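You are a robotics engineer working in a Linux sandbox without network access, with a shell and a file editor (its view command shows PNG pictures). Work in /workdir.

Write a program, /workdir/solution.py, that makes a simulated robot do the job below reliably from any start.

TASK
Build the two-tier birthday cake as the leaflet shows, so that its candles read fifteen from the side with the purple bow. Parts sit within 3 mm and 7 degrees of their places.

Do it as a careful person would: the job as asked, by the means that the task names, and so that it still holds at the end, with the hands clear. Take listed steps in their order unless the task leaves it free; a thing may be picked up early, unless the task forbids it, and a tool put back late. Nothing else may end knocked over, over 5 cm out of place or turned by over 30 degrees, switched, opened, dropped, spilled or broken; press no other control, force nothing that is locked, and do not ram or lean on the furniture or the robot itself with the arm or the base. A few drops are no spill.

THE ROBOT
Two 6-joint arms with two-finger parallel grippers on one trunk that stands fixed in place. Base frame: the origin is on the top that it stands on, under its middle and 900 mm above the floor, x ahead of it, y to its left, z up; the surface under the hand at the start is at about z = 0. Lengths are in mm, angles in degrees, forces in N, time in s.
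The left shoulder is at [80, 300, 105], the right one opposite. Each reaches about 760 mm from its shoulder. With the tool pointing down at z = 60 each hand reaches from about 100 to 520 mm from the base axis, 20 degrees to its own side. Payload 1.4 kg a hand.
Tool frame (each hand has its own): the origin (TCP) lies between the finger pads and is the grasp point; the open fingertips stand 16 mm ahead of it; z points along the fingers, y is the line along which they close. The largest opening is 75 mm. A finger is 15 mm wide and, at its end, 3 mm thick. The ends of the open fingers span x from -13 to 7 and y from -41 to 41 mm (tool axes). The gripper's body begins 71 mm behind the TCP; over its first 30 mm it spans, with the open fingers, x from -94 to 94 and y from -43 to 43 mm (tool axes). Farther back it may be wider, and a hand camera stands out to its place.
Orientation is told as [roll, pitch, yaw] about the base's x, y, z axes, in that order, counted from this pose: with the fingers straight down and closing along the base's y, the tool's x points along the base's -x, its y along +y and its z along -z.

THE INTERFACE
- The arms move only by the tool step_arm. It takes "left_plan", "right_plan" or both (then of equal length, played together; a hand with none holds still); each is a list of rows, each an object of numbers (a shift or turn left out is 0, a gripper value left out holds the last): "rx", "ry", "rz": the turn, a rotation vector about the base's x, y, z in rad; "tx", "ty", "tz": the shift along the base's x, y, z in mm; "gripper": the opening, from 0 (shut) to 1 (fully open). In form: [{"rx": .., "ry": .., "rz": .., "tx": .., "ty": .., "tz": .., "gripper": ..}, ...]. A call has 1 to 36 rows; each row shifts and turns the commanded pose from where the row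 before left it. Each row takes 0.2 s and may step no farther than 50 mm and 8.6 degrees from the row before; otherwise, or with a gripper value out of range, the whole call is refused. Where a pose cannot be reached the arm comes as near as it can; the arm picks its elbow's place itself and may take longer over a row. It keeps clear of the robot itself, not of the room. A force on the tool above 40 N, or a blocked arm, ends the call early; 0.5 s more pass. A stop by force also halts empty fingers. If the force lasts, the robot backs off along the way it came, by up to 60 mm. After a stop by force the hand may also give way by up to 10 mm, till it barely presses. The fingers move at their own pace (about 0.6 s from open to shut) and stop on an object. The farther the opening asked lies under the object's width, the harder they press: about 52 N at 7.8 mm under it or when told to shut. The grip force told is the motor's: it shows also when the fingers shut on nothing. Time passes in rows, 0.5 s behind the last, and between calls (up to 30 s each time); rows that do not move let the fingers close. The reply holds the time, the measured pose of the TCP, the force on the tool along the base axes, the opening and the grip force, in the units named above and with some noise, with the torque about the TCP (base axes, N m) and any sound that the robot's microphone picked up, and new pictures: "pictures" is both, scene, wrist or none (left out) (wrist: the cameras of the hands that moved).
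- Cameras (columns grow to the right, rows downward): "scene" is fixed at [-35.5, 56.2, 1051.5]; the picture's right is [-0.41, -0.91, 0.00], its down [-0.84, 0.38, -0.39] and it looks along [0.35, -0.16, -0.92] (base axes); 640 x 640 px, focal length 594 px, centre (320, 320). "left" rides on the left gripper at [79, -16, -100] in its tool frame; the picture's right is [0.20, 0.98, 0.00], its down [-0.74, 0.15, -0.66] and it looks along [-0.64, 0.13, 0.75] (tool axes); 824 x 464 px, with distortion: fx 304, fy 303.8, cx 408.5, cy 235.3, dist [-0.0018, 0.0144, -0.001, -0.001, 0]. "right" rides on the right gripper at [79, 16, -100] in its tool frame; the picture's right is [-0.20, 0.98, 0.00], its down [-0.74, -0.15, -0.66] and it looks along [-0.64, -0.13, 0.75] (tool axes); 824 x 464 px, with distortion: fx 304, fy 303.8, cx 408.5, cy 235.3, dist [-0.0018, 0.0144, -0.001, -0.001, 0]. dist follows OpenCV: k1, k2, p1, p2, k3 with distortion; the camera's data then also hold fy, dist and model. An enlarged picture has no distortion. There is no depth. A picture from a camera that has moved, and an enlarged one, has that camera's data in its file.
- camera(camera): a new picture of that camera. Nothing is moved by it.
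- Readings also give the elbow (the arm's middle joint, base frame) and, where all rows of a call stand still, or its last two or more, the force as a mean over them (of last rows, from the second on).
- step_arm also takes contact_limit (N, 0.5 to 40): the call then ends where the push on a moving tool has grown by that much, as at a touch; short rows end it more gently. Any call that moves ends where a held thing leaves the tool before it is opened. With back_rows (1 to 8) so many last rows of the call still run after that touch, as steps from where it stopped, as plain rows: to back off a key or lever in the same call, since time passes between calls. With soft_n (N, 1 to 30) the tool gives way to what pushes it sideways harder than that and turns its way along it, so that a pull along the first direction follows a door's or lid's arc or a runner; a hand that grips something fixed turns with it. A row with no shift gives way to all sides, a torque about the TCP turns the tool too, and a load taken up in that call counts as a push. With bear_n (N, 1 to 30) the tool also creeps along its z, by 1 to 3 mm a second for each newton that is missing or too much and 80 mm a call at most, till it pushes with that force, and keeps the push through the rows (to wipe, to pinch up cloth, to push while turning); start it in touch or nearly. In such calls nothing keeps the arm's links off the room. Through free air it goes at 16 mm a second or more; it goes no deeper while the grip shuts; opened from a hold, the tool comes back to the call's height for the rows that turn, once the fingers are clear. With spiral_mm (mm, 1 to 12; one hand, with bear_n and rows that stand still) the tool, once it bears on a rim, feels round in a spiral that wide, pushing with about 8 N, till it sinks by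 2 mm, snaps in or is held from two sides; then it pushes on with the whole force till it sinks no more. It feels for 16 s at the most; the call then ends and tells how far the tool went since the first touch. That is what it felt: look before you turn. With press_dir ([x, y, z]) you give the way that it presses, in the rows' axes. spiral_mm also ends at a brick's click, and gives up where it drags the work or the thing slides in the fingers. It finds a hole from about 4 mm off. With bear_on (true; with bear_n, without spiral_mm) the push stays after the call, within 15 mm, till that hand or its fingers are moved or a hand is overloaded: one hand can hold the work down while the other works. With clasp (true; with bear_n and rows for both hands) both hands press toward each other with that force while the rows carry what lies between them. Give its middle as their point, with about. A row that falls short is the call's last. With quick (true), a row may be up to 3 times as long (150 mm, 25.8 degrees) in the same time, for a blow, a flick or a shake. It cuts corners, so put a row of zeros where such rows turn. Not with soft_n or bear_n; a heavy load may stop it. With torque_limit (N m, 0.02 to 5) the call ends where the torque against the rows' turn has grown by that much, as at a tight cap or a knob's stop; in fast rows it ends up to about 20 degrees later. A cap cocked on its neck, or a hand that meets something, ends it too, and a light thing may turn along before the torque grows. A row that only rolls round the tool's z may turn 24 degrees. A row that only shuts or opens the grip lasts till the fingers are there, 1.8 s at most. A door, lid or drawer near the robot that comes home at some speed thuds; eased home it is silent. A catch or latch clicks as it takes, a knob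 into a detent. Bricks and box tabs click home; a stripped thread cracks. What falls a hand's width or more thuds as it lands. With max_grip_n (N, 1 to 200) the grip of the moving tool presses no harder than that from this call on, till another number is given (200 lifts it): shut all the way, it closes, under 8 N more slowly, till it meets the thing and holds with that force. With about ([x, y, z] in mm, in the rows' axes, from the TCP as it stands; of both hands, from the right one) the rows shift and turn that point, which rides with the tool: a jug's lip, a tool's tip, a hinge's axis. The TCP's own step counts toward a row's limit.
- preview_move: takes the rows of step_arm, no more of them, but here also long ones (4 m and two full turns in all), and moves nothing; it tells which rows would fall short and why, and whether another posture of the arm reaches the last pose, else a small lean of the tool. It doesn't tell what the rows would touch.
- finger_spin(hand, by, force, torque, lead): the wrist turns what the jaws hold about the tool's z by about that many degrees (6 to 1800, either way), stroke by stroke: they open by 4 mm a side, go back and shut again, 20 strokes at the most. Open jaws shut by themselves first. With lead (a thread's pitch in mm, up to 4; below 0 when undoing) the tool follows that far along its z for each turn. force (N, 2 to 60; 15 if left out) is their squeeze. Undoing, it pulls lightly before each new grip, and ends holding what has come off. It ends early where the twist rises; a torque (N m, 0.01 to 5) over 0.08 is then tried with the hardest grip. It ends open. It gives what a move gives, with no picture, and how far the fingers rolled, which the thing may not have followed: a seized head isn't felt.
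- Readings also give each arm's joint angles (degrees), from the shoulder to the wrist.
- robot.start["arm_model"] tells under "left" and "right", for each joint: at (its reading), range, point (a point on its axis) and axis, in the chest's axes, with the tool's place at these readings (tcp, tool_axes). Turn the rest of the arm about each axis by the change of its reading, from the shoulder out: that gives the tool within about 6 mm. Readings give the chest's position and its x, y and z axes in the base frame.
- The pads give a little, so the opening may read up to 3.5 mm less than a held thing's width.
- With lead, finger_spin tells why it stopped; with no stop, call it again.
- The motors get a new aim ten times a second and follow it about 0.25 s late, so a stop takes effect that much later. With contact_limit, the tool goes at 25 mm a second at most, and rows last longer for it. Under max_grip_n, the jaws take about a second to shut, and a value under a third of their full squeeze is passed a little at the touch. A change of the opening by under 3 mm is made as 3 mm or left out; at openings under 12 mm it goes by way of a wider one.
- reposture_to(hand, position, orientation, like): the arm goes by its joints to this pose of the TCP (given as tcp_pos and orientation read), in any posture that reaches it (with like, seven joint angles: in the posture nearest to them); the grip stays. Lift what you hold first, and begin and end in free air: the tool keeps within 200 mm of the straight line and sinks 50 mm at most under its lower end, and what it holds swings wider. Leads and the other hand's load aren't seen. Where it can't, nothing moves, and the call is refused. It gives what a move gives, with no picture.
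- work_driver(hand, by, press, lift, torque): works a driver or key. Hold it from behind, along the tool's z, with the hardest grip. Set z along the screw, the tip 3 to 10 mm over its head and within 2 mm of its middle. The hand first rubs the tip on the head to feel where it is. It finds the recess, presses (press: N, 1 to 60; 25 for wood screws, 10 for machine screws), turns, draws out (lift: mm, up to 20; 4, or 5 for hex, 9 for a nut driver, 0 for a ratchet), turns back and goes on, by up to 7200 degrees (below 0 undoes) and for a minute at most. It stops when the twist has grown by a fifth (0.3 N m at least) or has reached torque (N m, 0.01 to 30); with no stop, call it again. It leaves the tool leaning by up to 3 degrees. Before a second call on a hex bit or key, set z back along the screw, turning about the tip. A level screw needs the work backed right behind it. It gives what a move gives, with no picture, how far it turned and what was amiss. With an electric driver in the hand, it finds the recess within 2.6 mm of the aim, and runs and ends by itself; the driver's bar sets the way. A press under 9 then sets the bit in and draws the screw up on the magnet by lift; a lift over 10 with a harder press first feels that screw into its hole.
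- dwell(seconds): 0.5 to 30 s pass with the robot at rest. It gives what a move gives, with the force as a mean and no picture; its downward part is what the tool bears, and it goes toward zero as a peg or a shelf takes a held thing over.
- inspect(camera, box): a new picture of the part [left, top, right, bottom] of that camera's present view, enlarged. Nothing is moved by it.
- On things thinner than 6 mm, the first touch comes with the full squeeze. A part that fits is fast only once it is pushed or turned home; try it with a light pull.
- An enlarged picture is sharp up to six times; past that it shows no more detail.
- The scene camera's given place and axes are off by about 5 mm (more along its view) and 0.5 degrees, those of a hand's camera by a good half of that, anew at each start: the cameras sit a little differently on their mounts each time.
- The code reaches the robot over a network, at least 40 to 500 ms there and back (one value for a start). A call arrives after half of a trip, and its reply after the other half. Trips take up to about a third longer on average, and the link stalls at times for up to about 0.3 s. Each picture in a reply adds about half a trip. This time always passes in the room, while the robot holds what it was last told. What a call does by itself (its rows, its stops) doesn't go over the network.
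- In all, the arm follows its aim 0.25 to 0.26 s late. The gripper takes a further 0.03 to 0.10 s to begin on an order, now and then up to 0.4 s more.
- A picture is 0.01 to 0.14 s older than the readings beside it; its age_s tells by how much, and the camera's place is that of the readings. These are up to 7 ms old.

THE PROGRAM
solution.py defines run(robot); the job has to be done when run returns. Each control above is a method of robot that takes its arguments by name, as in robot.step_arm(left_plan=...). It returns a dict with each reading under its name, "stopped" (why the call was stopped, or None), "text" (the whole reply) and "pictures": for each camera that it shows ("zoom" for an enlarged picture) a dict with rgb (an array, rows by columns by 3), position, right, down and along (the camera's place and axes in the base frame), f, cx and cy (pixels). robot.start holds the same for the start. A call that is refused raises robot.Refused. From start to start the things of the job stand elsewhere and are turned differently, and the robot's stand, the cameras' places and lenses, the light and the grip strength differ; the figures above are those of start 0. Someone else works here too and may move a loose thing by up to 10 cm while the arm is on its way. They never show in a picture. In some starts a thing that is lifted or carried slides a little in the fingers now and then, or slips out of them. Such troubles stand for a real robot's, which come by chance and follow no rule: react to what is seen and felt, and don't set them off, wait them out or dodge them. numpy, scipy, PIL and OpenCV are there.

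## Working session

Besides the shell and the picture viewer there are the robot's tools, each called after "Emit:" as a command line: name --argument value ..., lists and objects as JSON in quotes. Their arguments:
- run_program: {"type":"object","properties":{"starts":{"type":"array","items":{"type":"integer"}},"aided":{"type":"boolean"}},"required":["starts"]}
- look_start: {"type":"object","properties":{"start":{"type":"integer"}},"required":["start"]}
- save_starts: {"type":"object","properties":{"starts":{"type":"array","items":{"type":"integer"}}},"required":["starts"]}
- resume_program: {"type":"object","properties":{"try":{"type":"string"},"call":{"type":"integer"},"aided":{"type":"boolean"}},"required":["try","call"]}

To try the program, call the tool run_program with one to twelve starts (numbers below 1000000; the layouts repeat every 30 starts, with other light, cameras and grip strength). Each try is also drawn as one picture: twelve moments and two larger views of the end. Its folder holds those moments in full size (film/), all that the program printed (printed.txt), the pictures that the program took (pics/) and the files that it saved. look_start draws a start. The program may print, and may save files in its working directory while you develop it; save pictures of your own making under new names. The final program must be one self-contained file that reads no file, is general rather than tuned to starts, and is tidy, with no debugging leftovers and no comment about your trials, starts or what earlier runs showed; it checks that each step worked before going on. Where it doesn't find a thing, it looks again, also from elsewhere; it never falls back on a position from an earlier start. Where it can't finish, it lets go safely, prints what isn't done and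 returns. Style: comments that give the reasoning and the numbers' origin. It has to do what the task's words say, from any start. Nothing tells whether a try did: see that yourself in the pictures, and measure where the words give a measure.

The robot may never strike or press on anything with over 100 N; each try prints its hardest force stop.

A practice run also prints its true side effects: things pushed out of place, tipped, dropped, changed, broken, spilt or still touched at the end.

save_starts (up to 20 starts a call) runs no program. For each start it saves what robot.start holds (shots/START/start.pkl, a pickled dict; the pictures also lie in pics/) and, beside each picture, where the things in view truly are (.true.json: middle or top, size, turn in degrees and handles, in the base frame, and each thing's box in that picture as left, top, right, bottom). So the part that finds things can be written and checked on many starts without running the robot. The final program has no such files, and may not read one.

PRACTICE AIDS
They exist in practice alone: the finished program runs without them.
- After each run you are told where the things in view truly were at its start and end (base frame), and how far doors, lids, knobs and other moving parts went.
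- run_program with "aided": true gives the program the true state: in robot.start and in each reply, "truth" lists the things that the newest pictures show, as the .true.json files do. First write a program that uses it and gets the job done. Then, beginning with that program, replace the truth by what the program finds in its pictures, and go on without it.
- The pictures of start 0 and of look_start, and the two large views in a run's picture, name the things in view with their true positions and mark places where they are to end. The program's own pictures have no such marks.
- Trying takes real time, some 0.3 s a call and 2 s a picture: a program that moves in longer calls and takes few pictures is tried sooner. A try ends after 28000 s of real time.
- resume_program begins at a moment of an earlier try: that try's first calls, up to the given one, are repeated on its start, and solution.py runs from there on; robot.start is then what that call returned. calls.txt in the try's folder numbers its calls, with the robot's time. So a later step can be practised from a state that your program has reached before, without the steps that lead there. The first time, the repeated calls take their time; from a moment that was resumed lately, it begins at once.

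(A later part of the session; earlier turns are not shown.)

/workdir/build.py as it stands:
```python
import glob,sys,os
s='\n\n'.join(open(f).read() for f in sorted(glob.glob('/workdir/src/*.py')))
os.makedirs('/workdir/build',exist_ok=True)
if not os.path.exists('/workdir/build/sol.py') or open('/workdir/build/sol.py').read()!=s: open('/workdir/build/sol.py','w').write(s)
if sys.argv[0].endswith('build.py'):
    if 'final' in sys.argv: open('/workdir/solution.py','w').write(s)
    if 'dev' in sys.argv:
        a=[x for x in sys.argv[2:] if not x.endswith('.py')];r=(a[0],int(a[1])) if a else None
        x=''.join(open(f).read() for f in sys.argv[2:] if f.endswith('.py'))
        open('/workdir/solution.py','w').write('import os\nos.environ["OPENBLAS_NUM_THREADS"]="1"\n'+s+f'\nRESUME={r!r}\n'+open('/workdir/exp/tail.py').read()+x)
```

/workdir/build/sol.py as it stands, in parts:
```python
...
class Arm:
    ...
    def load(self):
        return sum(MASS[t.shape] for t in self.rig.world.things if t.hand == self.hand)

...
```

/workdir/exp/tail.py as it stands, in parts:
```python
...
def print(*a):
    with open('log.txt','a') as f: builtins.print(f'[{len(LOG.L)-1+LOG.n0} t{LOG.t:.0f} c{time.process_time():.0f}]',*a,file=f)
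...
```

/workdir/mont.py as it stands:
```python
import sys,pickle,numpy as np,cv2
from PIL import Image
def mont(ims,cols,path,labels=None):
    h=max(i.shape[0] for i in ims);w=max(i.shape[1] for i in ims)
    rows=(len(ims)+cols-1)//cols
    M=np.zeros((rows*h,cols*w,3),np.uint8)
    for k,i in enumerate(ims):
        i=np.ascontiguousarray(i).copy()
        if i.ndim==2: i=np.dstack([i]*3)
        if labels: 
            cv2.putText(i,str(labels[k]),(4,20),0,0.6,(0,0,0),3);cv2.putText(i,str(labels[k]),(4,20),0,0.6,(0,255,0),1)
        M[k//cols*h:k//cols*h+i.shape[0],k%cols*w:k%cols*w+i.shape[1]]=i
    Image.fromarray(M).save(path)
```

```bash
cd /workdir; for s in 53 55 56 57 58 59; do echo "=== $s"; grep -v "^\[[0-9]* t[0-9]* c[0-9]*\]   see . large" runs/014_start$s/log.txt | grep -v "checkpoint" | cut -c1-230 | sed -n '/found/,$p' | grep -v "^ *File\|^    \|Traceback" | head -34; done
```

```text
=== 53
[76 t178 c37] found 11
[76 t178 c38] small cake right cost 0.2 w12 z84 lean 70 at [ 320. -324.   24.]
[79 t213 c38]   see r small cake  0.64 n90/150 s1.5 [ 0.  -4.9  0.2 -0.   0.3  0.9] err [-1.3  3.9  2.3] tilt 1/0
[81 t215 c38]   see r small cake  0.63 n86/143 s1.1 [ 0.1 -0.4  0.   0.2 -0.1  0.1] err [-1.4  4.1  2.3] tilt 1/0
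[83 t220 c38] shut (9.2, 22.9) (0s)
[84 t222 c38] SETBACK the right arm stopped: stopped in row 4 (right hand): the held thing left the tool; the commanded pose is now the measured one
<run_path>.Setback: the right arm stopped: stopped in row 4 (right hand): the held thing left the tool; the commanded pose is now the measured one

=== 55
[73 t211 c27] found 12
[73 t211 c27] small cake right cost 0.2 w12 z85 lean 50 at [ 336. -413.   22.]
[76 t235 c27]   see r small cake  0.81 n153/207 s3.5 [ 2.1  1.3  0.4 -3.4 -0.6 -0.3] err [-1.   0.8  0.9] tilt 0/0
[78 t238 c27]   see r small cake  0.75 n155/206 s0.8 [-0.3 -0.2  0.2 -0.  -0.   0.2] err [-0.9  0.9  1. ] tilt 0/0
[80 t242 c27] shut (9.0, 8.6) (0s)
[82 t245 c27] gauge False (0s)
[86 t254 c28]   see r small cake right 0.23 n121/184 s0.7 [ 0.4 -0.7 -0.4 -2.1  0.2 -1. ] err [-5.5 -3.1 -1.9] tilt 5/1
[86 t254 c28]   see l small cake right 0.73 n157/192 s0.5 [ 1.   0.6 -0.3  0.   0.3  1.3] err [-6.5 -3.5 -2.6] tilt 5/1
[86 t254 c28] gauge True (1s)
[90 t265 c29] gauge False (1s)
[94 t272 c29] let go [ -52.1  259.6 -105.6] [0.5, -0.8, 2.1]
[98 t278 c29]   see r small cake  0.48 n155/213 s3.3 [-3.8  7.9  0.   0.2  1.5  5.1] err [ 3.5 -1.1  0.1] tilt 2/0
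[98 t278 c29] forces [(9.0, 8.6), (9.0, 8.2), (8.8, 8.8), (8.8, 8.4), (8.8, 7.9), (8.8, 8.2), (8.8, 7.9), (8.8, 8.0), (8.8, 7.7), (8.8, 7.7), (8.8, 8.6), (8.8, 7.9), (9.2, 10.2), (9.0, 8.6)]
[98 t278 c29] small cake right cost 1.5 w12 z87 lean 0 at [ 343. -409.   22.]
[101 t285 c29]   see r small cake  0.42 n251/293 s1.2 [ 0.3 -0.8  0.4  0.  -0.1  0.2] err [ 3.4 -0.8  0. ] tilt 2/0
[101 t285 c29] SETBACK the small cake is not as it was
<run_path>.Astray: the small cake is not as it was

=== 56
[64 t186 c26] found 12
[64 t186 c26] small cake right cost 0.2 w12 z84 lean 70 at [ 326. -308.   23.]
[67 t214 c26]   see r small cake  0.63 n89/148 s0.6 [-1.2 -1.6  0.1  0.1  0.3 -0.3] err [-0.2  1.5  1.2] tilt 1/0
[69 t217 c27]   see r small cake  0.63 n86/143 s1.1 [ 0.4  0.9 -0.1  0.  -0.2 -0.1] err [-0.1  1.1  1.1] tilt 1/0
[71 t222 c27] shut (9.4, 5.4) (0s)
[73 t225 c27]   see r small cake right 0.50 n55/115 s0.9 [-1.5 -0.4 -0.3 -0.  -0.8 -2.6] err [-1.2  5.  -5.7] tilt 7/2
[73 t225 c27] gauge True (0s)
[77 t238 c27]   see r small cake right 0.68 n37/46 s0.9 [-0.4  1.   1.1  1.2 -0.5  2. ] err [-7.4  1.1 -9.4] tilt 9/2
[77 t238 c27] gauge True (0s)
[79 t243 c27] let go [-103.   314.9 -113.3] [1.0, -2.2, -2.6]
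[83 t249 c27]   see r small cake  0.84 n48/48 s2.9 [10.   3.4 -0.1 -0.5  0.4 -1.2] err [-1.4  3.8  1.1] tilt 0/0
[83 t249 c27] forces [(9.4, 5.4), (9.4, 5.7), (9.4, 5.2), (9.4, 5.5), (9.4, 5.6), (9.4, 5.2), (9.4, 5.5), (9.2, 5.2), (9.4, 6.1)]
[83 t249 c28] small cake right cost 2.2 w12 z87 lean 0 at [ 331. -313.   23.]
[86 t258 c28]   see r small cake  0.74 n247/289 s2.2 [ 2.1 -1.3 -0.6  0.   0.1 -0.5] err [-0.6 -0.   0.6] tilt 0/0
[88 t261 c28]   see r small cake  0.71 n241/285 s1.2 [ 0.2  0.  -0.3  0.   0.2 -0.1] err [-0.4 -0.7  0.5] tilt 0/0
[91 t267 c28] shut (9.6, 16.7) (0s)
[93 t270 c28] gauge False (1s)
[98 t283 c30] gauge False (1s)
[102 t290 c31] gauge False (1s)
[106 t302 c32] gauge False (1s)
[111 t321 c32] gauge False (0s)
[115 t328 c32] let go [ -94.1  308.1 -113. ] [0.6, 0.8, 2.8]
[119 t334 c32]   see r small cake  0.57 n262/290 s2.4 [-3.5  3.  -1.9  0.4  0.6 -1.7] err [-0.1 -1.  -2.6] tilt 1/0
[119 t334 c32] SETBACK the small cake could not be made out in the hand
<run_path>.Astray: the small cake could not be made out in the hand

=== 57
[60 t166 c24] found 12
[60 t166 c25] small cake right cost 0.2 w12 z85 lean 50 at [ 336. -425.   23.]
[63 t190 c25]   see r small cake  0.81 n155/207 s0.6 [ 1.4 -1.3 -0.1 -0.2 -0.1  0.4] err [-0.6  0.6  0.8] tilt 0/0
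[65 t193 c25]   see r small cake  0.76 n152/204 s0.9 [ 0.1 -0.5 -0.3  0.  -0.   0.1] err [-0.6  0.8  0.7] tilt 0/0
[68 t198 c25] shut (9.3, 14.4) (0s)
[70 t200 c25] gauge False (0s)
[76 t222 c26] gauge False (1s)
[81 t234 c27]   see l small cake right 1.00 n10/38 s0.7 [-1.3 -0.5  0.   0.9  0.5 -1.5] err [-23.1  20.4  18.2] tilt 99/1
[81 t234 c27] gauge True (1s)
[84 t245 c27] SETBACK no clear route for the right arm
<run_path>.Setback: no clear route for the right arm

=== 58
[60 t159 c30] found 12
[60 t159 c30] small cake right cost 0.2 w12 z85 lean 50 at [ 339. -408.   22.]
[63 t188 c30]   see r small cake  0.79 n150/207 s1.7 [ 1.7 -0.9 -0.5 -1.4 -0.6 -1.1] err [-1.9  0.6 -0.1] tilt 0/0
[66 t191 c30]   see r small cake  0.74 n149/204 s1.4 [ 0.1 -0.   0.2  0.1 -0.2  0.3] err [-2.   0.8 -0.1] tilt 0/0
[69 t197 c30] shut (10.1, 6.6) (0s)
[71 t199 c31]   see r small cake right 0.53 n137/202 s0.8 [ 0.4  0.3  1.  -1.1  0.8  2.6] err [ 0.3  0.4 -5.6] tilt 4/0
[71 t199 c31] gauge True (0s)
[74 t208 c31]   see r small cake right 0.59 n138/203 s0.3 [ 0.  -0.  -0.2  0.3  0.2  0. ] err [-3.6  8.8 -6. ] tilt 5/1
[74 t208 c31] gauge True (0s)
[79 t215 c31] let go [ -48.2  278.  -116. ] [-0.8, -0.6, -0.3]
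[83 t220 c31]   see r small cake  0.77 n149/211 s2.9 [ 7.3  0.8  0.5 -1.3  0.6 -3.8] err [-0.6 -0.7  0.7] tilt 1/0
[83 t220 c31] forces [(10.1, 6.6), (9.9, 5.5), (9.9, 5.3), (9.9, 4.8), (9.9, 5.5), (9.9, 5.4), (9.9, 5.6), (9.9, 5.8), (9.9, 5.7), (10.1, 6.9), (9.9, 6.2)]
[83 t220 c31] small cake right cost 0.9 w12 z87 lean 0 at [ 339. -414.   23.]
[86 t226 c31]   see r small cake  0.88 n251/296 s2.1 [0.  0.8 0.6 0.2 0.1 0.1] err [-0.3 -1.   0.6] tilt 0/0
[88 t229 c31]   see r small cake  0.89 n235/287 s1.3 [-0.1  0.1  0.4  0.   0.  -0. ] err [-0.3 -1.2  0.8] tilt 0/0
[90 t233 c32] shut (9.3, 18.4) (0s)
[92 t236 c32] gauge False (1s)
[97 t249 c33] gauge False (1s)
[101 t256 c34] gauge False (1s)
[105 t266 c36] gauge False (1s)
[108 t276 c36] gauge False (0s)
[112 t281 c36] let go [ -53.8  286.3 -112.4] [3.4, -0.9, 4.7]
[116 t286 c36]   see r small cake  0.50 n243/292 s2.6 [-3.5  0.4  0.1 -2.3  0.4  0.4] err [ 0.1  0.6 -0.9] tilt 2/0
[116 t286 c36] SETBACK the small cake could not be made out in the hand
<run_path>.Astray: the small cake could not be made out in the hand

=== 59
[73 t188 c26] found 12
[73 t188 c26] small cake right cost 0.2 w12 z84 lean 70 at [ 334. -342.   24.]
[76 t214 c26]   see r small cake  0.61 n91/149 s0.8 [-1.3 -1.6 -0.6 -0.4  0.4  0.5] err [-0.4  1.6  1.5] tilt 1/0
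[78 t217 c26]   see r small cake  0.65 n89/144 s1.6 [-0.3  0.4  0.2  0.2 -0.2  0.1] err [-0.3  1.3  1.4] tilt 1/0
[80 t221 c26] shut (10.1, 20.0) (0s)
[82 t224 c27]   see r small cake right 0.63 n41/49 s0.7 [0.1 1.  0.7 0.4 0.3 1.9] err [ 4.4 -3.  -5.5] tilt 8/1
[82 t224 c27] gauge True (0s)
[86 t235 c27]   see r small cake right 0.74 n40/49 s0.7 [-0.2 -0.3 -0.6 -0.3 -0.7 -1. ] err [ 1.5  8.2 -7. ] tilt 8/1
[86 t235 c27] gauge True (0s)
[91 t243 c27] let go [ 147.2 -267.3 -111.8] [0.7, -0.5, -1.8]
[95 t248 c27]   see r small cake  0.64 n51/51 s2.9 [-3.4  1.4  3.2  1.7 -0.7 -0.2] err [10.9 11.3  3.4] tilt 3/0
[95 t248 c27] forces [(10.1, 20.0), (9.4, 4.7), (9.6, 5.9), (9.6, 5.4), (9.6, 5.5), (9.6, 5.7), (9.6, 6.1), (9.6, 5.9), (9.6, 6.0), (9.6, 6.0), (9.6, 5.9), (9.6, 6.7)]
[95 t248 c27] small cake right cost 0.4 w12 z87 lean 0 at [ 336. -340.   25.]
[97 t255 c28] SETBACK no clear route for the right arm
<run_path>.Setback: no clear route for the right arm
```

```bash
cd /workdir; head -30 runs/014_start53/log.txt | cut -c1-420; ls runs/014_start53 runs/014_start53/film; cat runs/014_start53/printed.txt | head; grep -n "WRONG\|found\|cake yaw" runs/014_*/log.txt | cut -c1-200
```

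```text
[76 t178 c37] find_missing [('candle 1', np.float64(1.15), [170, -266, 44], 1), ('candle 5', np.float64(0.99), [175, -340, 63], 177), ('yellow rose', np.float64(1.05), [293, 298, 20], 59), ('yellow rose', np.float64(0.79), [327, 234, 33], 3), ('red rose', np.float64(1.17), [535, 177, 32], 135), ('red rose', np.float64(0.62), [601, 341, 9], 47), ('pillar', np.float64(1.01), [431, 171, 55], 1), ('pillar', np.float64(0.
[76 t178 c37] cake yaw off 0.5217976136092635 ['large cake', 'trimmings board', 'tier board', 'leaflet', 'bottle']
[76 t178 c37] WRONG candle 5 [ 177. -340.   63.] [176.0, -343.0, 44.0] 177 0.9925555707719359
[76 t178 c37] WRONG red rose [597. 345.   9.] [612.0, 329.0, 11.0] -18 0.6177763050770441
[76 t178 c37] WRONG pillar [532. 356.  56.] [535.0, 349.0, 57.0] 1 0.9912051393316819
[76 t178 c37] WRONG pillar [ 305. -260.   32.] [322.0, 10.0, 192.0] 60 0.6810692418035851
[76 t178 c37] WRONG pillar [ 615. -441.   44.] [528.0, 66.0, 15.0] -79 0.6573042737328698
[76 t178 c37] found 11
[76 t178 c38] small cake right cost 0.2 w12 z84 lean 70 at [ 320. -324.   24.]
[79 t213 c38]   see r small cake  0.64 n90/150 s1.5 [ 0.  -4.9  0.2 -0.   0.3  0.9] err [-1.3  3.9  2.3] tilt 1/0
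[81 t215 c38]   see r small cake  0.63 n86/143 s1.1 [ 0.1 -0.4  0.   0.2 -0.1  0.1] err [-1.4  4.1  2.3] tilt 1/0
[83 t220 c38] shut (9.2, 22.9) (0s)
[84 t222 c38] SETBACK the right arm stopped: stopped in row 4 (right hand): the held thing left the tool; the commanded pose is now the measured one
[84 t222 c38] Traceback (most recent call last):
  File "solution.py", line 2418, in run
    else: _run(LOG)
          ~~~~^^^^^
  File "solution.py", line 2444, in _run
    job.take(p);job.set_down(sm,T2)
    ~~~~~~~~^^^
  File "solution.py", line 2065, in take
    arm.slide(shifted(arm.tool, lift_height(thing.shape, self.world.where(thing)) * UP))
    ~~~~~~~~~^^^^^^^^^^^^^^^^^^^^^^^^^^^^^^^^^^^^^^^^^^^^^^^^^^^^^^^^^^^^^^^^^^^^^^^^^^^
  File "solution.py", line 1711, in slide
    self.follow(self.readings_for(start @ from_twist(np.linspace(0, 1, count + 1)[1:, None] * twist)), width, rest=rest)
    ~~~~~~~~~~~^^^^^^^^^^^^^^^^^^^^^^^^^^^^^^^^^^^^^^^^^^^^^^^^^^^^^^^^^^^^^^^^^^^^^^^^^^^^^^^^^^^^^^^^^^^^^^^^^^^^^^^^^
  File "solution.py", line 1673, in follow
    self.send(np.vstack([np.repeat(steps / parts[:, None], parts, axis=0), np.zeros((rest, 6))]), width)
    ~~~~~~~~~^^^^^^^^^^^^^^^^^^^^^^^^^^^^^^^^^^^^^^^^^^^^^^^^^^^^^^^^^^^^^^^^^^^^^^^^^^^^^^^^^^^^^^^^^^^
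  File "solution.py", line 1646, in send
runs/014_start53:
calls.txt
crops
film
film.png
job.pkl
log.pkl
log.txt
pics
printed.txt
solution.py

runs/014_start53/film:
00_0s.png
01_12s.png
02_30s.png
03_46s.png
04_65s.png
05_79s.png
06_98s.png
07_111s.png
08_139s.png
09_158s.png
10_208s.png
11_222s.png
^^^^^^^^^^^^^^^^^^^^^^^
  File "solution.py", line 1646, in send
    raise Setback(f"the {self.hand} arm stopped: {reply['stopped'] or 'out of reach'}")
<run_path>.Setback: the right arm stopped: stopped in row 4 (right hand): the held thing left the tool; the commanded pose is now the measured one

 | setbacks 1
runs/014_start33/log.txt:2:[71 t193 c29] cake yaw off 0.244783100178643 ['large cake', 'trimmings board', 'tier board', 'leaflet', 'bottle']
runs/014_start33/log.txt:3:[71 t193 c29] found 12
runs/014_start34/log.txt:2:[65 t202 c31] cake yaw off -0.19040190423844483 ['large cake', 'trimmings board', 'tier board', 'leaflet', 'bottle']
runs/014_start34/log.txt:3:[65 t202 c31] WRONG candle 5 [ 164. -440.   54.] [166.0, -441.0, 44.0] 14 0.8708236897742414
runs/014_start34/log.txt:4:[65 t202 c31] WRONG yellow rose [556. 146.  33.] [564.0, 130.0, 17.0] 95 0.6845927179614696
runs/014_start34/log.txt:5:[65 t202 c31] found 12
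runs/014_start37/log.txt:2:[75 t185 c27] cake yaw off -0.4867638020687213 ['large cake', 'trimmings board', 'tier board', 'leaflet', 'bottle']
runs/014_start37/log.txt:3:[75 t185 c27] WRONG candle 5 [ 163. -445.   62.] [167.0, -445.0, 44.0] 176 1.1562130092904717
runs/014_start37/log.txt:4:[75 t185 c27] found 12
runs/014_start38/log.txt:2:[68 t170 c27] cake yaw off 0.09206982202076452 ['large cake', 'trimmings board', 'tier board', 'leaflet', 'bottle']
runs/014_start38/log.txt:3:[68 t170 c27] found 12
runs/014_start43/log.txt:2:[69 t190 c27] cake yaw off 0.32110518443155406 ['large cake', 'trimmings board', 'tier board', 'leaflet', 'bottle']
runs/014_start43/log.txt:3:[69 t190 c27] WRONG crown [385.  58.  37.] [165.0, -434.0, 45.0] 143 0.6267394025204402
runs/014_start43/log.txt:4:[69 t190 c27] found 11
runs/014_start44/log.txt:2:[74 t189 c27] cake yaw off 0.7960668354446047 ['large cake', 'trimmings board', 'tier board', 'leaflet', 'bottle']
runs/014_start44/log.txt:3:[74 t189 c27] WRONG pillar [406. 366.  56.] [414.0, 363.0, 57.0] 1 1.1075768511772912
runs/014_start44/log.txt:4:[74 t189 c27] WRONG crown [ 226. -469.   50.] [222.0, -467.0, 45.0] 1 0.7793533247088745
runs/014_start44/log.txt:5:[74 t189 c27] found 12
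runs/014_start53/log.txt:2:[76 t178 c37] cake yaw off 0.5217976136092635 ['large cake', 'trimmings board', 'tier board', 'leaflet', 'bottle']
runs/014_start53/log.txt:3:[76 t178 c37] WRONG candle 5 [ 177. -340.   63.] [176.0, -343.0, 44.0] 177 0.9925555707719359
runs/014_start53/log.txt:4:[76 t178 c37] WRONG red rose [597. 345.   9.] [612.0, 329.0, 11.0] -18 0.6177763050770441
runs/014_start53/log.txt:5:[76 t178 c37] WRONG pillar [532. 356.  56.] [535.0, 349.0, 57.0] 1 0.9912051393316819
runs/014_start53/log.txt:6:[76 t178 c37] WRONG pillar [ 305. -260.   32.] [322.0, 10.0, 192.0] 60 0.6810692418035851
runs/014_start53/log.txt:7:[76 t178 c37] WRONG pillar [ 615. -441.   44.] [528.0, 66.0, 15.0] -79 0.6573042737328698
runs/014_start53/log.txt:8:[76 t178 c37] found 11
runs/014_start55/log.txt:2:[73 t211 c27] cake yaw off 0.4817056518747006 ['large cake', 'trimmings board', 'tier board', 'leaflet', 'bottle']
runs/014_start55/log.txt:3:[73 t211 c27] WRONG yellow rose [425. 278.  25.] [432.0, 275.0, 25.0] 4 1.1390733676032605
runs/014_start55/log.txt:4:[73 t211 c27] found 12
runs/014_start56/log.txt:2:[64 t186 c26] cake yaw off 0.0726459310884495 ['large cake', 'trimmings board', 'tier board', 'leaflet', 'bottle']
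runs/014_start56/log.txt:3:[64 t186 c26] WRONG red rose [653. 408.  11.] [658.0, 396.0, 11.0] -1 0.7512885925901315
runs/014_start56/log.txt:4:[64 t186 c26] found 12
runs/014_start57/log.txt:2:[60 t166 c24] cake yaw off -0.17901703781926886 ['large cake', 'trimmings board', 'tier board', 'leaflet', 'bottle']
runs/014_start57/log.txt:3:[60 t166 c24] found 12
runs/014_start58/log.txt:2:[60 t159 c30] cake yaw off -0.192719208683085 ['large cake', 'trimmings board', 'tier board', 'leaflet', 'bottle']
runs/014_start58/log.txt:3:[60 t159 c30] found 12
runs/014_start59/log.txt:2:[73 t188 c26] cake yaw off 0.5164997025705567 ['large cake', 'trimmings board', 'tier board', 'leaflet', 'bottle']
runs/014_start59/log.txt:3:[73 t188 c26] WRONG yellow rose [660. 153.  23.] [682.0, 149.0, 11.0] 47 0.8814005520982366
runs/014_start59/log.txt:4:[73 t188 c26] found 12
```

```bash
cd /workdir; python3 - <<'E'
import json,glob
for f in sorted(glob.glob('shots/0/pics/*scene*.true.json'))[:1]:
    d=json.load(open(f))
    for t in (d if isinstance(d,list) else d.get('things',d)): print(t)
E
```

```text
{'name': 'large pink cake', 'centre': [272.0, -93.0, 40.0], 'size': [240.0, 240.0, 80.0], 'yaw': -89.0, 'tilt': 0, 'foot_top_z': [0.0, 80.0], 'box': [253, 309, 384, 440]}
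{'name': 'white cake pillar', 'centre': [551.0, 284.0, 57.0], 'size': [24.0, 24.0, 94.0], 'yaw': -131.0, 'tilt': 0, 'foot_top_z': [10.0, 104.0], 'box': [49, 296, 65, 306]}
{'name': 'white cake pillar', 'centre': [569.0, 174.0, 47.0], 'size': [24.0, 24.0, 94.0], 'yaw': -32.0, 'tilt': 0, 'foot_top_z': [0.0, 94.0], 'box': [109, 267, 134, 297]}
{'name': 'white cake pillar', 'centre': [561.0, 84.0, 18.0], 'size': [24.0, 24.0, 94.0], 'yaw': -80.0, 'tilt': 84, 'foot_top_z': [-1.0, 37.0], 'box': [162, 260, 191, 299]}
{'name': 'white cake pillar', 'centre': [329.0, 113.0, 57.0], 'size': [24.0, 24.0, 94.0], 'yaw': -135.0, 'tilt': 0, 'foot_top_z': [10.0, 104.0], 'box': [185, 368, 205, 393]}
{'name': 'red rose pick', 'centre': [416.0, 313.0, 21.0], 'size': [32.0, 32.0, 48.0], 'yaw': -92.0, 'tilt': 65, 'foot_top_z': [-7.0, 49.0], 'box': [64, 379, 92, 396]}
{'name': 'red rose pick', 'centre': [426.0, 209.0, 21.0], 'size': [32.0, 32.0, 48.0], 'yaw': 84.0, 'tilt': 65, 'foot_top_z': [-7.0, 49.0], 'box': [122, 350, 140, 375]}
{'name': 'yellow rose pick', 'centre': [492.0, 58.0, 11.0], 'size': [32.0, 32.0, 48.0], 'yaw': 77.0, 'tilt': 65, 'foot_top_z': [-20.0, 42.0], 'box': [194, 297, 210, 314]}
{'name': 'yellow rose pick', 'centre': [438.0, -5.0, 11.0], 'size': [32.0, 32.0, 48.0], 'yaw': 163.0, 'tilt': 65, 'foot_top_z': [-17.0, 39.0], 'box': [230, 308, 247, 326]}
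{'name': 'small pink cake', 'centre': [335.0, -387.0, 73.0], 'size': [148.0, 148.0, 102.0], 'yaw': -91.0, 'tilt': 0, 'foot_top_z': [22.0, 124.0], 'box': [406, 243, 456, 317]}
{'name': 'purple one candle', 'centre': [191.0, -321.0, 44.0], 'size': [23.0, 12.0, 64.0], 'yaw': -91.0, 'tilt': 0, 'foot_top_z': [12.0, 76.0], 'box': [445, 348, 461, 365]}
{'name': 'gold crown topper', 'centre': [114.0, -428.0, 14.0], 'size': [38.0, 38.0, 70.0], 'yaw': -47.0, 'tilt': 83, 'foot_top_z': [-11.0, 40.0], 'box': [507, 358, 541, 398]}
{'name': 'water bottle cap', 'centre': [382.0, 362.0, 7.0], 'size': [32.0, 32.0, 14.0], 'yaw': -90.0, 'tilt': 0, 'foot_top_z': [0.0, 14.0], 'box': [49, 411, 69, 429]}
{'name': 'dark trimmings board', 'centre': [418.0, 205.0, 22.0], 'size': [260.0, 280.0, 44.0], 'yaw': -90.0, 'tilt': 0, 'foot_top_z': [0.0, 44.0], 'box': [59, 283, 232, 468]}
{'name': 'leaflet', 'centre': [548.0, -170.0, 133.0], 'size': [420.0, 193.0, 265.0], 'yaw': -90.0, 'tilt': 0, 'foot_top_z': [0.0, 265.0], 'box': [159, 94, 409, 319]}
{'name': 'dark tier board', 'centre': [290.0, -407.0, 15.0], 'size': [260.0, 280.0, 30.0], 'yaw': -91.0, 'tilt': 0, 'foot_top_z': [0.0, 30.0], 'box': [371, 238, 559, 393]}
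```

```bash
cd /workdir; python3 - <<'E'
from dv import *
L=pickle.load(open('runs/014_start53/log.pkl','rb'))
for i,(n,k,r) in enumerate(L):
    tr=[t['centre'] for t in r.get('truth',[]) if t['name']=='white cake pillar']
    if 'left_tcp_pos' in r and (tr or i<3): print(i,round(r['time']),list(r['pictures']),np.round(r['left_tcp_pos']),np.round(r['left_joint angles']),r['left_gripper_width'],tr)
E
```

```text
0 0 ['scene', 'right', 'left'] [397. 294. 118.] [ 0. 25.  0. 76. 79. 89.  1.] 75.0 [[431.0, 169.0, 57.0], [535.0, 349.0, 57.0], [396.0, 295.0, 57.0], [528.0, 66.0, 15.0]]
1 3 [] [352. 301. 312.] [ -0. -10.   0.  75.  75.  90.  -0.] 22.4 [[431.0, 169.0, 57.0], [535.0, 349.0, 57.0], [386.0, 302.0, 275.0], [528.0, 66.0, 15.0]]
2 3 ['left'] [352. 301. 312.] [ -0. -10.   0.  75.  75.  90.  -0.] 22.4 [[431.0, 169.0, 57.0], [535.0, 349.0, 57.0], [386.0, 302.0, 275.0], [528.0, 66.0, 15.0]]
3 6 [] [232. 422. 366.] [-35. -30.   0.  80.  74.  91.   1.] 22.4 [[431.0, 169.0, 57.0], [535.0, 349.0, 57.0], [259.0, 459.0, 344.0], [528.0, 66.0, 15.0]]
4 8 [] [232. 422. 366.] [-35. -30.   0.  80.  74.  91.   1.] 22.4 [[431.0, 169.0, 57.0], [535.0, 349.0, 57.0], [259.0, 459.0, 344.0], [528.0, 66.0, 15.0]]
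5 9 ['right'] [232. 422. 366.] [-35. -30.   0.  80.  74.  91.   1.] 22.4 [[431.0, 169.0, 57.0], [535.0, 349.0, 57.0], [259.0, 459.0, 344.0], [528.0, 66.0, 15.0]]
6 12 [] [231. 422. 366.] [-35. -30.   0.  80.  74.  91.   1.] 22.4 [[431.0, 169.0, 57.0], [535.0, 349.0, 57.0], [259.0, 459.0, 344.0], [528.0, 66.0, 15.0]]
7 14 [] [232. 422. 366.] [-35. -30.   0.  80.  74.  91.   1.] 22.4 [[431.0, 169.0, 57.0], [535.0, 349.0, 57.0], [259.0, 459.0, 344.0], [528.0, 66.0, 15.0]]
8 19 [] [231. 422. 366.] [-35. -30.   0.  80.  74.  91.   1.] 22.4 [[431.0, 169.0, 57.0], [535.0, 349.0, 57.0], [259.0, 459.0, 343.0], [528.0, 66.0, 15.0]]
9 20 ['right'] [231. 422. 366.] [-35. -30.   0.  80.  74.  91.   1.] 22.4 [[431.0, 169.0, 57.0], [535.0, 349.0, 57.0], [259.0, 459.0, 343.0], [528.0, 66.0, 15.0]]
10 25 [] [231. 422. 365.] [-35. -30.   0.  80.  74.  91.   1.] 22.4 [[431.0, 169.0, 57.0], [535.0, 349.0, 57.0], [259.0, 459.0, 343.0], [528.0, 66.0, 15.0]]
11 26 ['right'] [231. 422. 365.] [-35. -30.   0.  80.  74.  91.   1.] 22.4 [[431.0, 169.0, 57.0], [535.0, 349.0, 57.0], [259.0, 459.0, 343.0], [528.0, 66.0, 15.0]]
12 29 [] [231. 422. 365.] [-35. -30.   0.  80.  74.  91.   1.] 22.4 [[431.0, 169.0, 57.0], [535.0, 349.0, 57.0], [259.0, 459.0, 343.0], [528.0, 66.0, 15.0]]
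13 30 ['right'] [231. 422. 365.] [-35. -30.   0.  80.  74.  91.   1.] 22.4 [[431.0, 169.0, 57.0], [535.0, 349.0, 57.0], [259.0, 459.0, 343.0], [528.0, 66.0, 15.0]]
14 33 [] [231. 422. 365.] [-35. -30.   0.  80.  74.  91.   1.] 22.4 [[431.0, 169.0, 57.0], [535.0, 349.0, 57.0], [258.0, 459.0, 343.0], [528.0, 66.0, 15.0]]
15 34 ['right'] [231. 422. 365.] [-35. -30.   0.  80.  74.  91.   1.] 22.4 [[431.0, 169.0, 57.0], [535.0, 349.0, 57.0], [258.0, 459.0, 342.0], [528.0, 66.0, 15.0]]
16 40 [] [231. 423. 364.] [-35. -30.   0.  80.  74.  91.   1.] 22.4 [[431.0, 169.0, 57.0], [535.0, 349.0, 57.0], [258.0, 459.0, 342.0], [528.0, 66.0, 15.0]]
17 41 ['right'] [231. 423. 364.] [-35. -30.   0.  80.  74.  91.   1.] 22.4 [[431.0, 169.0, 57.0], [535.0, 349.0, 57.0], [258.0, 459.0, 342.0], [528.0, 66.0, 15.0]]
18 46 [] [231. 423. 364.] [-35. -30.   0.  80.  74.  91.   1.] 22.4 [[431.0, 169.0, 57.0], [535.0, 349.0, 57.0], [258.0, 459.0, 342.0], [528.0, 66.0, 15.0]]
19 46 ['right'] [231. 423. 364.] [-35. -30.   0.  80.  74.  91.   1.] 22.4 [[431.0, 169.0, 57.0], [535.0, 349.0, 57.0], [258.0, 459.0, 342.0], [528.0, 66.0, 15.0]]
20 51 [] [231. 423. 364.] [-35. -30.   0.  80.  74.  91.   1.] 22.4 [[431.0, 169.0, 57.0], [535.0, 349.0, 57.0], [258.0, 459.0, 342.0], [528.0, 66.0, 15.0]]
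21 52 ['right'] [231. 423. 364.] [-35. -30.   0.  80.  74.  91.   1.] 22.4 [[431.0, 169.0, 57.0], [535.0, 349.0, 57.0], [258.0, 459.0, 342.0], [528.0, 66.0, 15.0]]
22 57 [] [231. 423. 364.] [-35. -30.   0.  80.  74.  91.   1.] 22.4 [[431.0, 169.0, 57.0], [535.0, 349.0, 57.0], [258.0, 459.0, 342.0], [528.0, 66.0, 15.0]]
23 58 ['right'] [231. 423. 364.] [-35. -30.   0.  80.  74.  91.   1.] 22.4 [[431.0, 169.0, 57.0], [535.0, 349.0, 57.0], [258.0, 459.0, 342.0], [528.0, 66.0, 15.0]]
24 62 [] [231. 423. 364.] [-35. -30.   0.  80.  74.  91.   1.] 22.4 [[431.0, 169.0, 57.0], [535.0, 349.0, 57.0], [258.0, 459.0, 341.0], [528.0, 66.0, 15.0]]
25 65 [] [231. 422. 364.] [-35. -30.   0.  80.  74.  91.   1.] 22.4 [[431.0, 169.0, 57.0], [535.0, 349.0, 57.0], [258.0, 459.0, 341.0], [528.0, 66.0, 15.0]]
26 67 [] [351. 297. 311.] [  0. -10.   0.  74.  76.  89.  -1.] 22.4 [[431.0, 169.0, 57.0], [535.0, 349.0, 57.0], [385.0, 298.0, 274.0], [528.0, 66.0, 15.0]]
27 72 [] [208. 404. 308.] [ 33. -46.   0. 122.  77. 162. -43.] 22.4 [[431.0, 169.0, 57.0], [535.0, 349.0, 57.0], [243.0, 441.0, 310.0], [528.0, 66.0, 15.0]]
28 72 ['left'] [214. 400. 310.] [ 33. -46.   0. 122.  73. 163. -44.] 22.4 [[431.0, 169.0, 57.0], [535.0, 349.0, 57.0], [242.0, 442.0, 307.0], [528.0, 66.0, 15.0]]
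29 75 [] [231. 378. 470.] [ 34. -39.   0.  82.  76. 144. -95.] 22.4 [[431.0, 169.0, 57.0], [535.0, 349.0, 57.0], [270.0, 404.0, 474.0], [528.0, 66.0, 15.0]]
30 76 ['left'] [231. 378. 472.] [ 34. -39.   0.  81.  76. 144. -96.] 22.4 [[431.0, 169.0, 57.0], [535.0, 349.0, 57.0], [271.0, 402.0, 479.0], [528.0, 66.0, 15.0]]
31 79 [] [324. 379. 284.] [ 10. -13.   0.  92.  84. 122. -86.] 22.4 [[431.0, 169.0, 57.0], [535.0, 349.0, 57.0], [347.0, 399.0, 248.0], [528.0, 66.0, 15.0]]
32 80 ['left'] [326. 379. 283.] [ 10. -13.   0.  92.  83. 121. -87.] 22.4 [[431.0, 169.0, 57.0], [535.0, 349.0, 57.0], [348.0, 405.0, 247.0], [528.0, 66.0, 15.0]]
33 83 [] [399. 262. 474.] [  16.  -14.    0.   67.   60.   95. -106.] 22.4 [[431.0, 169.0, 57.0], [535.0, 349.0, 57.0], [443.0, 253.0, 474.0], [528.0, 66.0, 15.0]]
34 84 ['left'] [399. 262. 474.] [  16.  -14.    0.   67.   60.   95. -106.] 22.4 [[431.0, 169.0, 57.0], [535.0, 349.0, 57.0], [443.0, 253.0, 474.0], [528.0, 66.0, 15.0]]
35 87 [] [448. 513. 360.] [ -21.   14.    0.   48.   77.   96. -111.] 22.4 [[431.0, 169.0, 57.0], [535.0, 349.0, 57.0], [478.0, 537.0, 331.0], [528.0, 66.0, 15.0]]
36 88 ['left'] [448. 513. 360.] [ -21.   14.    0.   48.   77.   96. -111.] 22.4 [[431.0, 169.0, 57.0], [535.0, 349.0, 57.0], [478.0, 537.0, 331.0], [528.0, 66.0, 15.0]]
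37 93 [] [313.  45. 242.] [38. 13.  0. 65. 79. 76.  6.] 22.4 [[431.0, 169.0, 57.0], [535.0, 349.0, 57.0], [323.0, 10.0, 192.0], [528.0, 66.0, 15.0]]
38 94 ['left'] [313.  45. 242.] [38. 13.  0. 65. 79. 76.  6.] 22.4 [[431.0, 169.0, 57.0], [535.0, 349.0, 57.0], [322.0, 10.0, 192.0], [528.0, 66.0, 15.0]]
39 97 [] [202.  21. 414.] [40. -6.  0. 61. 78. 58. 70.] 22.4 [[431.0, 169.0, 57.0], [535.0, 349.0, 57.0], [202.0, -39.0, 385.0], [528.0, 66.0, 15.0]]
40 98 ['left'] [202.  21. 416.] [40. -6.  0. 61. 78. 58. 71.] 22.4 [[431.0, 169.0, 57.0], [535.0, 349.0, 57.0], [201.0, -39.0, 388.0], [528.0, 66.0, 15.0]]
41 103 [] [303. 227. 559.] [ 21. -21.   0.  54.  68. 110. 110.] 22.4 [[431.0, 169.0, 57.0], [535.0, 349.0, 57.0], [345.0, 222.0, 567.0], [528.0, 66.0, 15.0]]
42 104 ['left'] [303. 228. 559.] [ 21. -21.   0.  54.  68. 110. 110.] 22.4 [[431.0, 169.0, 57.0], [535.0, 349.0, 57.0], [345.0, 224.0, 567.0], [528.0, 66.0, 15.0]]
43 108 [] [372.  94. 310.] [10.  8.  0. 74. 80. 44. 94.] 22.4 [[431.0, 169.0, 57.0], [535.0, 349.0, 57.0], [370.0, 43.0, 273.0], [528.0, 66.0, 15.0]]
44 109 ['left'] [372.  94. 310.] [10.  8.  0. 74. 80. 44. 94.] 22.4 [[431.0, 169.0, 57.0], [535.0, 349.0, 57.0], [370.0, 43.0, 274.0], [528.0, 66.0, 15.0]]
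45 111 [] [401. 231. 257.] [-13.   1.   0.  91.  75.  48. 100.] 22.4 [[431.0, 169.0, 57.0], [535.0, 349.0, 57.0], [414.0, 193.0, 217.0], [528.0, 66.0, 15.0]]
46 112 ['left'] [401. 232. 257.] [-13.   1.   0.  91.  75.  48. 100.] 22.4 [[431.0, 169.0, 57.0], [535.0, 349.0, 57.0], [414.0, 194.0, 217.0], [528.0, 66.0, 15.0]]
47 116 [] [225. 149. 381.] [ -4. -26.   0.  91.  80.  31.  54.] 22.4 [[431.0, 169.0, 57.0], [535.0, 349.0, 57.0], [239.0, 98.0, 358.0], [528.0, 66.0, 15.0]]
48 116 ['left'] [225. 149. 381.] [ -4. -26.   0.  91.  80.  31.  54.] 22.4 [[431.0, 169.0, 57.0], [535.0, 349.0, 57.0], [239.0, 98.0, 358.0], [528.0, 66.0, 15.0]]
49 121 [] [350. 300. 309.] [ -0. -10.   0.  75.  76.  90.  -0.] 22.4 [[431.0, 169.0, 57.0], [535.0, 349.0, 57.0], [387.0, 301.0, 275.0], [528.0, 66.0, 15.0]]
50 123 [] [231. 424. 366.] [-35. -30.   0.  80.  74.  91.   1.] 22.4 [[431.0, 169.0, 57.0], [535.0, 349.0, 57.0], [261.0, 461.0, 347.0], [528.0, 66.0, 15.0]]
52 133 [] [153.  65. 168.] [ 41. -45.   0. 145.  36.  62.  88.] 22.4 [[431.0, 169.0, 57.0], [535.0, 349.0, 57.0], [156.0, 11.0, 139.0], [528.0, 66.0, 15.0]]
53 134 ['left'] [152.  65. 168.] [ 41. -45.   0. 145.  36.  62.  88.] 22.4 [[431.0, 169.0, 57.0], [535.0, 349.0, 57.0], [156.0, 11.0, 139.0], [528.0, 66.0, 15.0]]
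55 139 [] [231. 420. 364.] [-35. -30.   0.  80.  75.  90.  -0.] 22.4 [[431.0, 169.0, 57.0], [535.0, 349.0, 57.0], [260.0, 456.0, 346.0], [528.0, 66.0, 15.0]]
57 145 [] [230. 421. 364.] [-35. -30.   0.  80.  75.  90.  -0.] 22.4 [[431.0, 169.0, 57.0], [535.0, 349.0, 57.0], [259.0, 456.0, 346.0], [528.0, 66.0, 15.0]]
58 145 ['right'] [230. 421. 364.] [-35. -30.   0.  80.  75.  90.  -0.] 22.4 [[431.0, 169.0, 57.0], [535.0, 349.0, 57.0], [259.0, 456.0, 346.0], [528.0, 66.0, 15.0]]
60 148 [] [230. 421. 364.] [-35. -30.   0.  80.  75.  90.  -0.] 22.4 [[431.0, 169.0, 57.0], [535.0, 349.0, 57.0], [259.0, 456.0, 346.0], [528.0, 66.0, 15.0]]
61 149 ['right'] [230. 421. 364.] [-35. -30.   0.  80.  75.  90.  -0.] 22.4 [[431.0, 169.0, 57.0], [535.0, 349.0, 57.0], [259.0, 456.0, 346.0], [528.0, 66.0, 15.0]]
63 152 [] [230. 421. 364.] [-35. -30.   0.  80.  75.  90.  -0.] 22.4 [[431.0, 169.0, 57.0], [535.0, 349.0, 57.0], [259.0, 456.0, 346.0], [528.0, 66.0, 15.0]]
64 153 ['right'] [230. 421. 364.] [-35. -30.   0.  80.  75.  90.  -0.] 22.4 [[431.0, 169.0, 57.0], [535.0, 349.0, 57.0], [259.0, 456.0, 347.0], [528.0, 66.0, 15.0]]
66 158 [] [230. 421. 364.] [-35. -30.   0.  80.  75.  90.  -0.] 22.4 [[431.0, 169.0, 57.0], [535.0, 349.0, 57.0], [259.0, 456.0, 347.0], [528.0, 66.0, 15.0]]
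68 162 [] [244. 355. 188.] [-36. -29.   0. 114.  76.  80.  57.] 22.4 [[431.0, 169.0, 57.0], [535.0, 349.0, 57.0], [259.0, 367.0, 136.0], [528.0, 66.0, 15.0]]
69 163 ['left'] [245. 355. 188.] [-36. -29.   0. 114.  76.  80.  57.] 22.4 [[431.0, 169.0, 57.0], [535.0, 349.0, 57.0], [260.0, 367.0, 136.0], [528.0, 66.0, 15.0]]
71 167 [] [547. 138. 214.] [  8.   9.   0. 109.  -0.  71. 104.] 22.4 [[431.0, 169.0, 57.0], [535.0, 349.0, 57.0], [585.0, 109.0, 201.0], [528.0, 66.0, 15.0]]
72 168 ['left'] [547. 138. 215.] [  8.   9.   0. 109.  -1.  71. 104.] 22.4 [[431.0, 169.0, 57.0], [535.0, 349.0, 57.0], [585.0, 109.0, 202.0], [528.0, 66.0, 15.0]]
74 176 [] [127. 455. 146.] [-121.  -30.    0.  137.   79.   49.   57.] 22.4 [[431.0, 169.0, 57.0], [535.0, 349.0, 57.0], [141.0, 475.0, 96.0], [528.0, 66.0, 15.0]]
75 177 [] [125. 453. 144.] [-122.  -30.    0.  138.   79.   49.   58.] 22.4 [[431.0, 169.0, 57.0], [535.0, 349.0, 57.0], [137.0, 473.0, 93.0], [528.0, 66.0, 15.0]]
76 178 ['left'] [125. 453. 144.] [-122.  -30.    0.  138.   79.   49.   58.] 22.4 [[431.0, 169.0, 57.0], [535.0, 349.0, 57.0], [138.0, 473.0, 94.0], [528.0, 66.0, 15.0]]
78 212 [] [125. 451. 143.] [-123.  -30.    0.  138.   80.   49.   58.] 22.4 [[431.0, 169.0, 57.0], [535.0, 349.0, 57.0], [138.0, 471.0, 92.0], [528.0, 66.0, 15.0]]
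79 213 ['right'] [125. 451. 143.] [-123.  -30.    0.  138.   80.   49.   58.] 22.4 [[431.0, 169.0, 57.0], [535.0, 349.0, 57.0], [138.0, 471.0, 92.0], [528.0, 66.0, 15.0]]
80 214 [] [125. 451. 143.] [-123.  -30.    0.  138.   80.   49.   58.] 22.4 [[431.0, 169.0, 57.0], [535.0, 349.0, 57.0], [138.0, 471.0, 92.0], [528.0, 66.0, 15.0]]
81 215 ['right'] [125. 451. 143.] [-123.  -30.    0.  138.   80.   49.   58.] 22.4 [[431.0, 169.0, 57.0], [535.0, 349.0, 57.0], [138.0, 471.0, 92.0], [528.0, 66.0, 15.0]]
82 216 [] [125. 451. 143.] [-123.  -30.    0.  138.   80.   49.   58.] 22.4 [[431.0, 169.0, 57.0], [535.0, 349.0, 57.0], [138.0, 471.0, 92.0], [528.0, 66.0, 15.0]]
83 220 [] [126. 451. 142.] [-123.  -30.    0.  138.   80.   49.   58.] 22.4 [[431.0, 169.0, 57.0], [535.0, 349.0, 57.0], [138.0, 471.0, 92.0], [528.0, 66.0, 15.0]]
84 222 [] [126. 451. 142.] [-123.  -30.    0.  138.   80.   49.   58.] 22.4 [[431.0, 169.0, 57.0], [535.0, 349.0, 57.0], [138.0, 471.0, 92.0], [528.0, 66.0, 15.0]]
```

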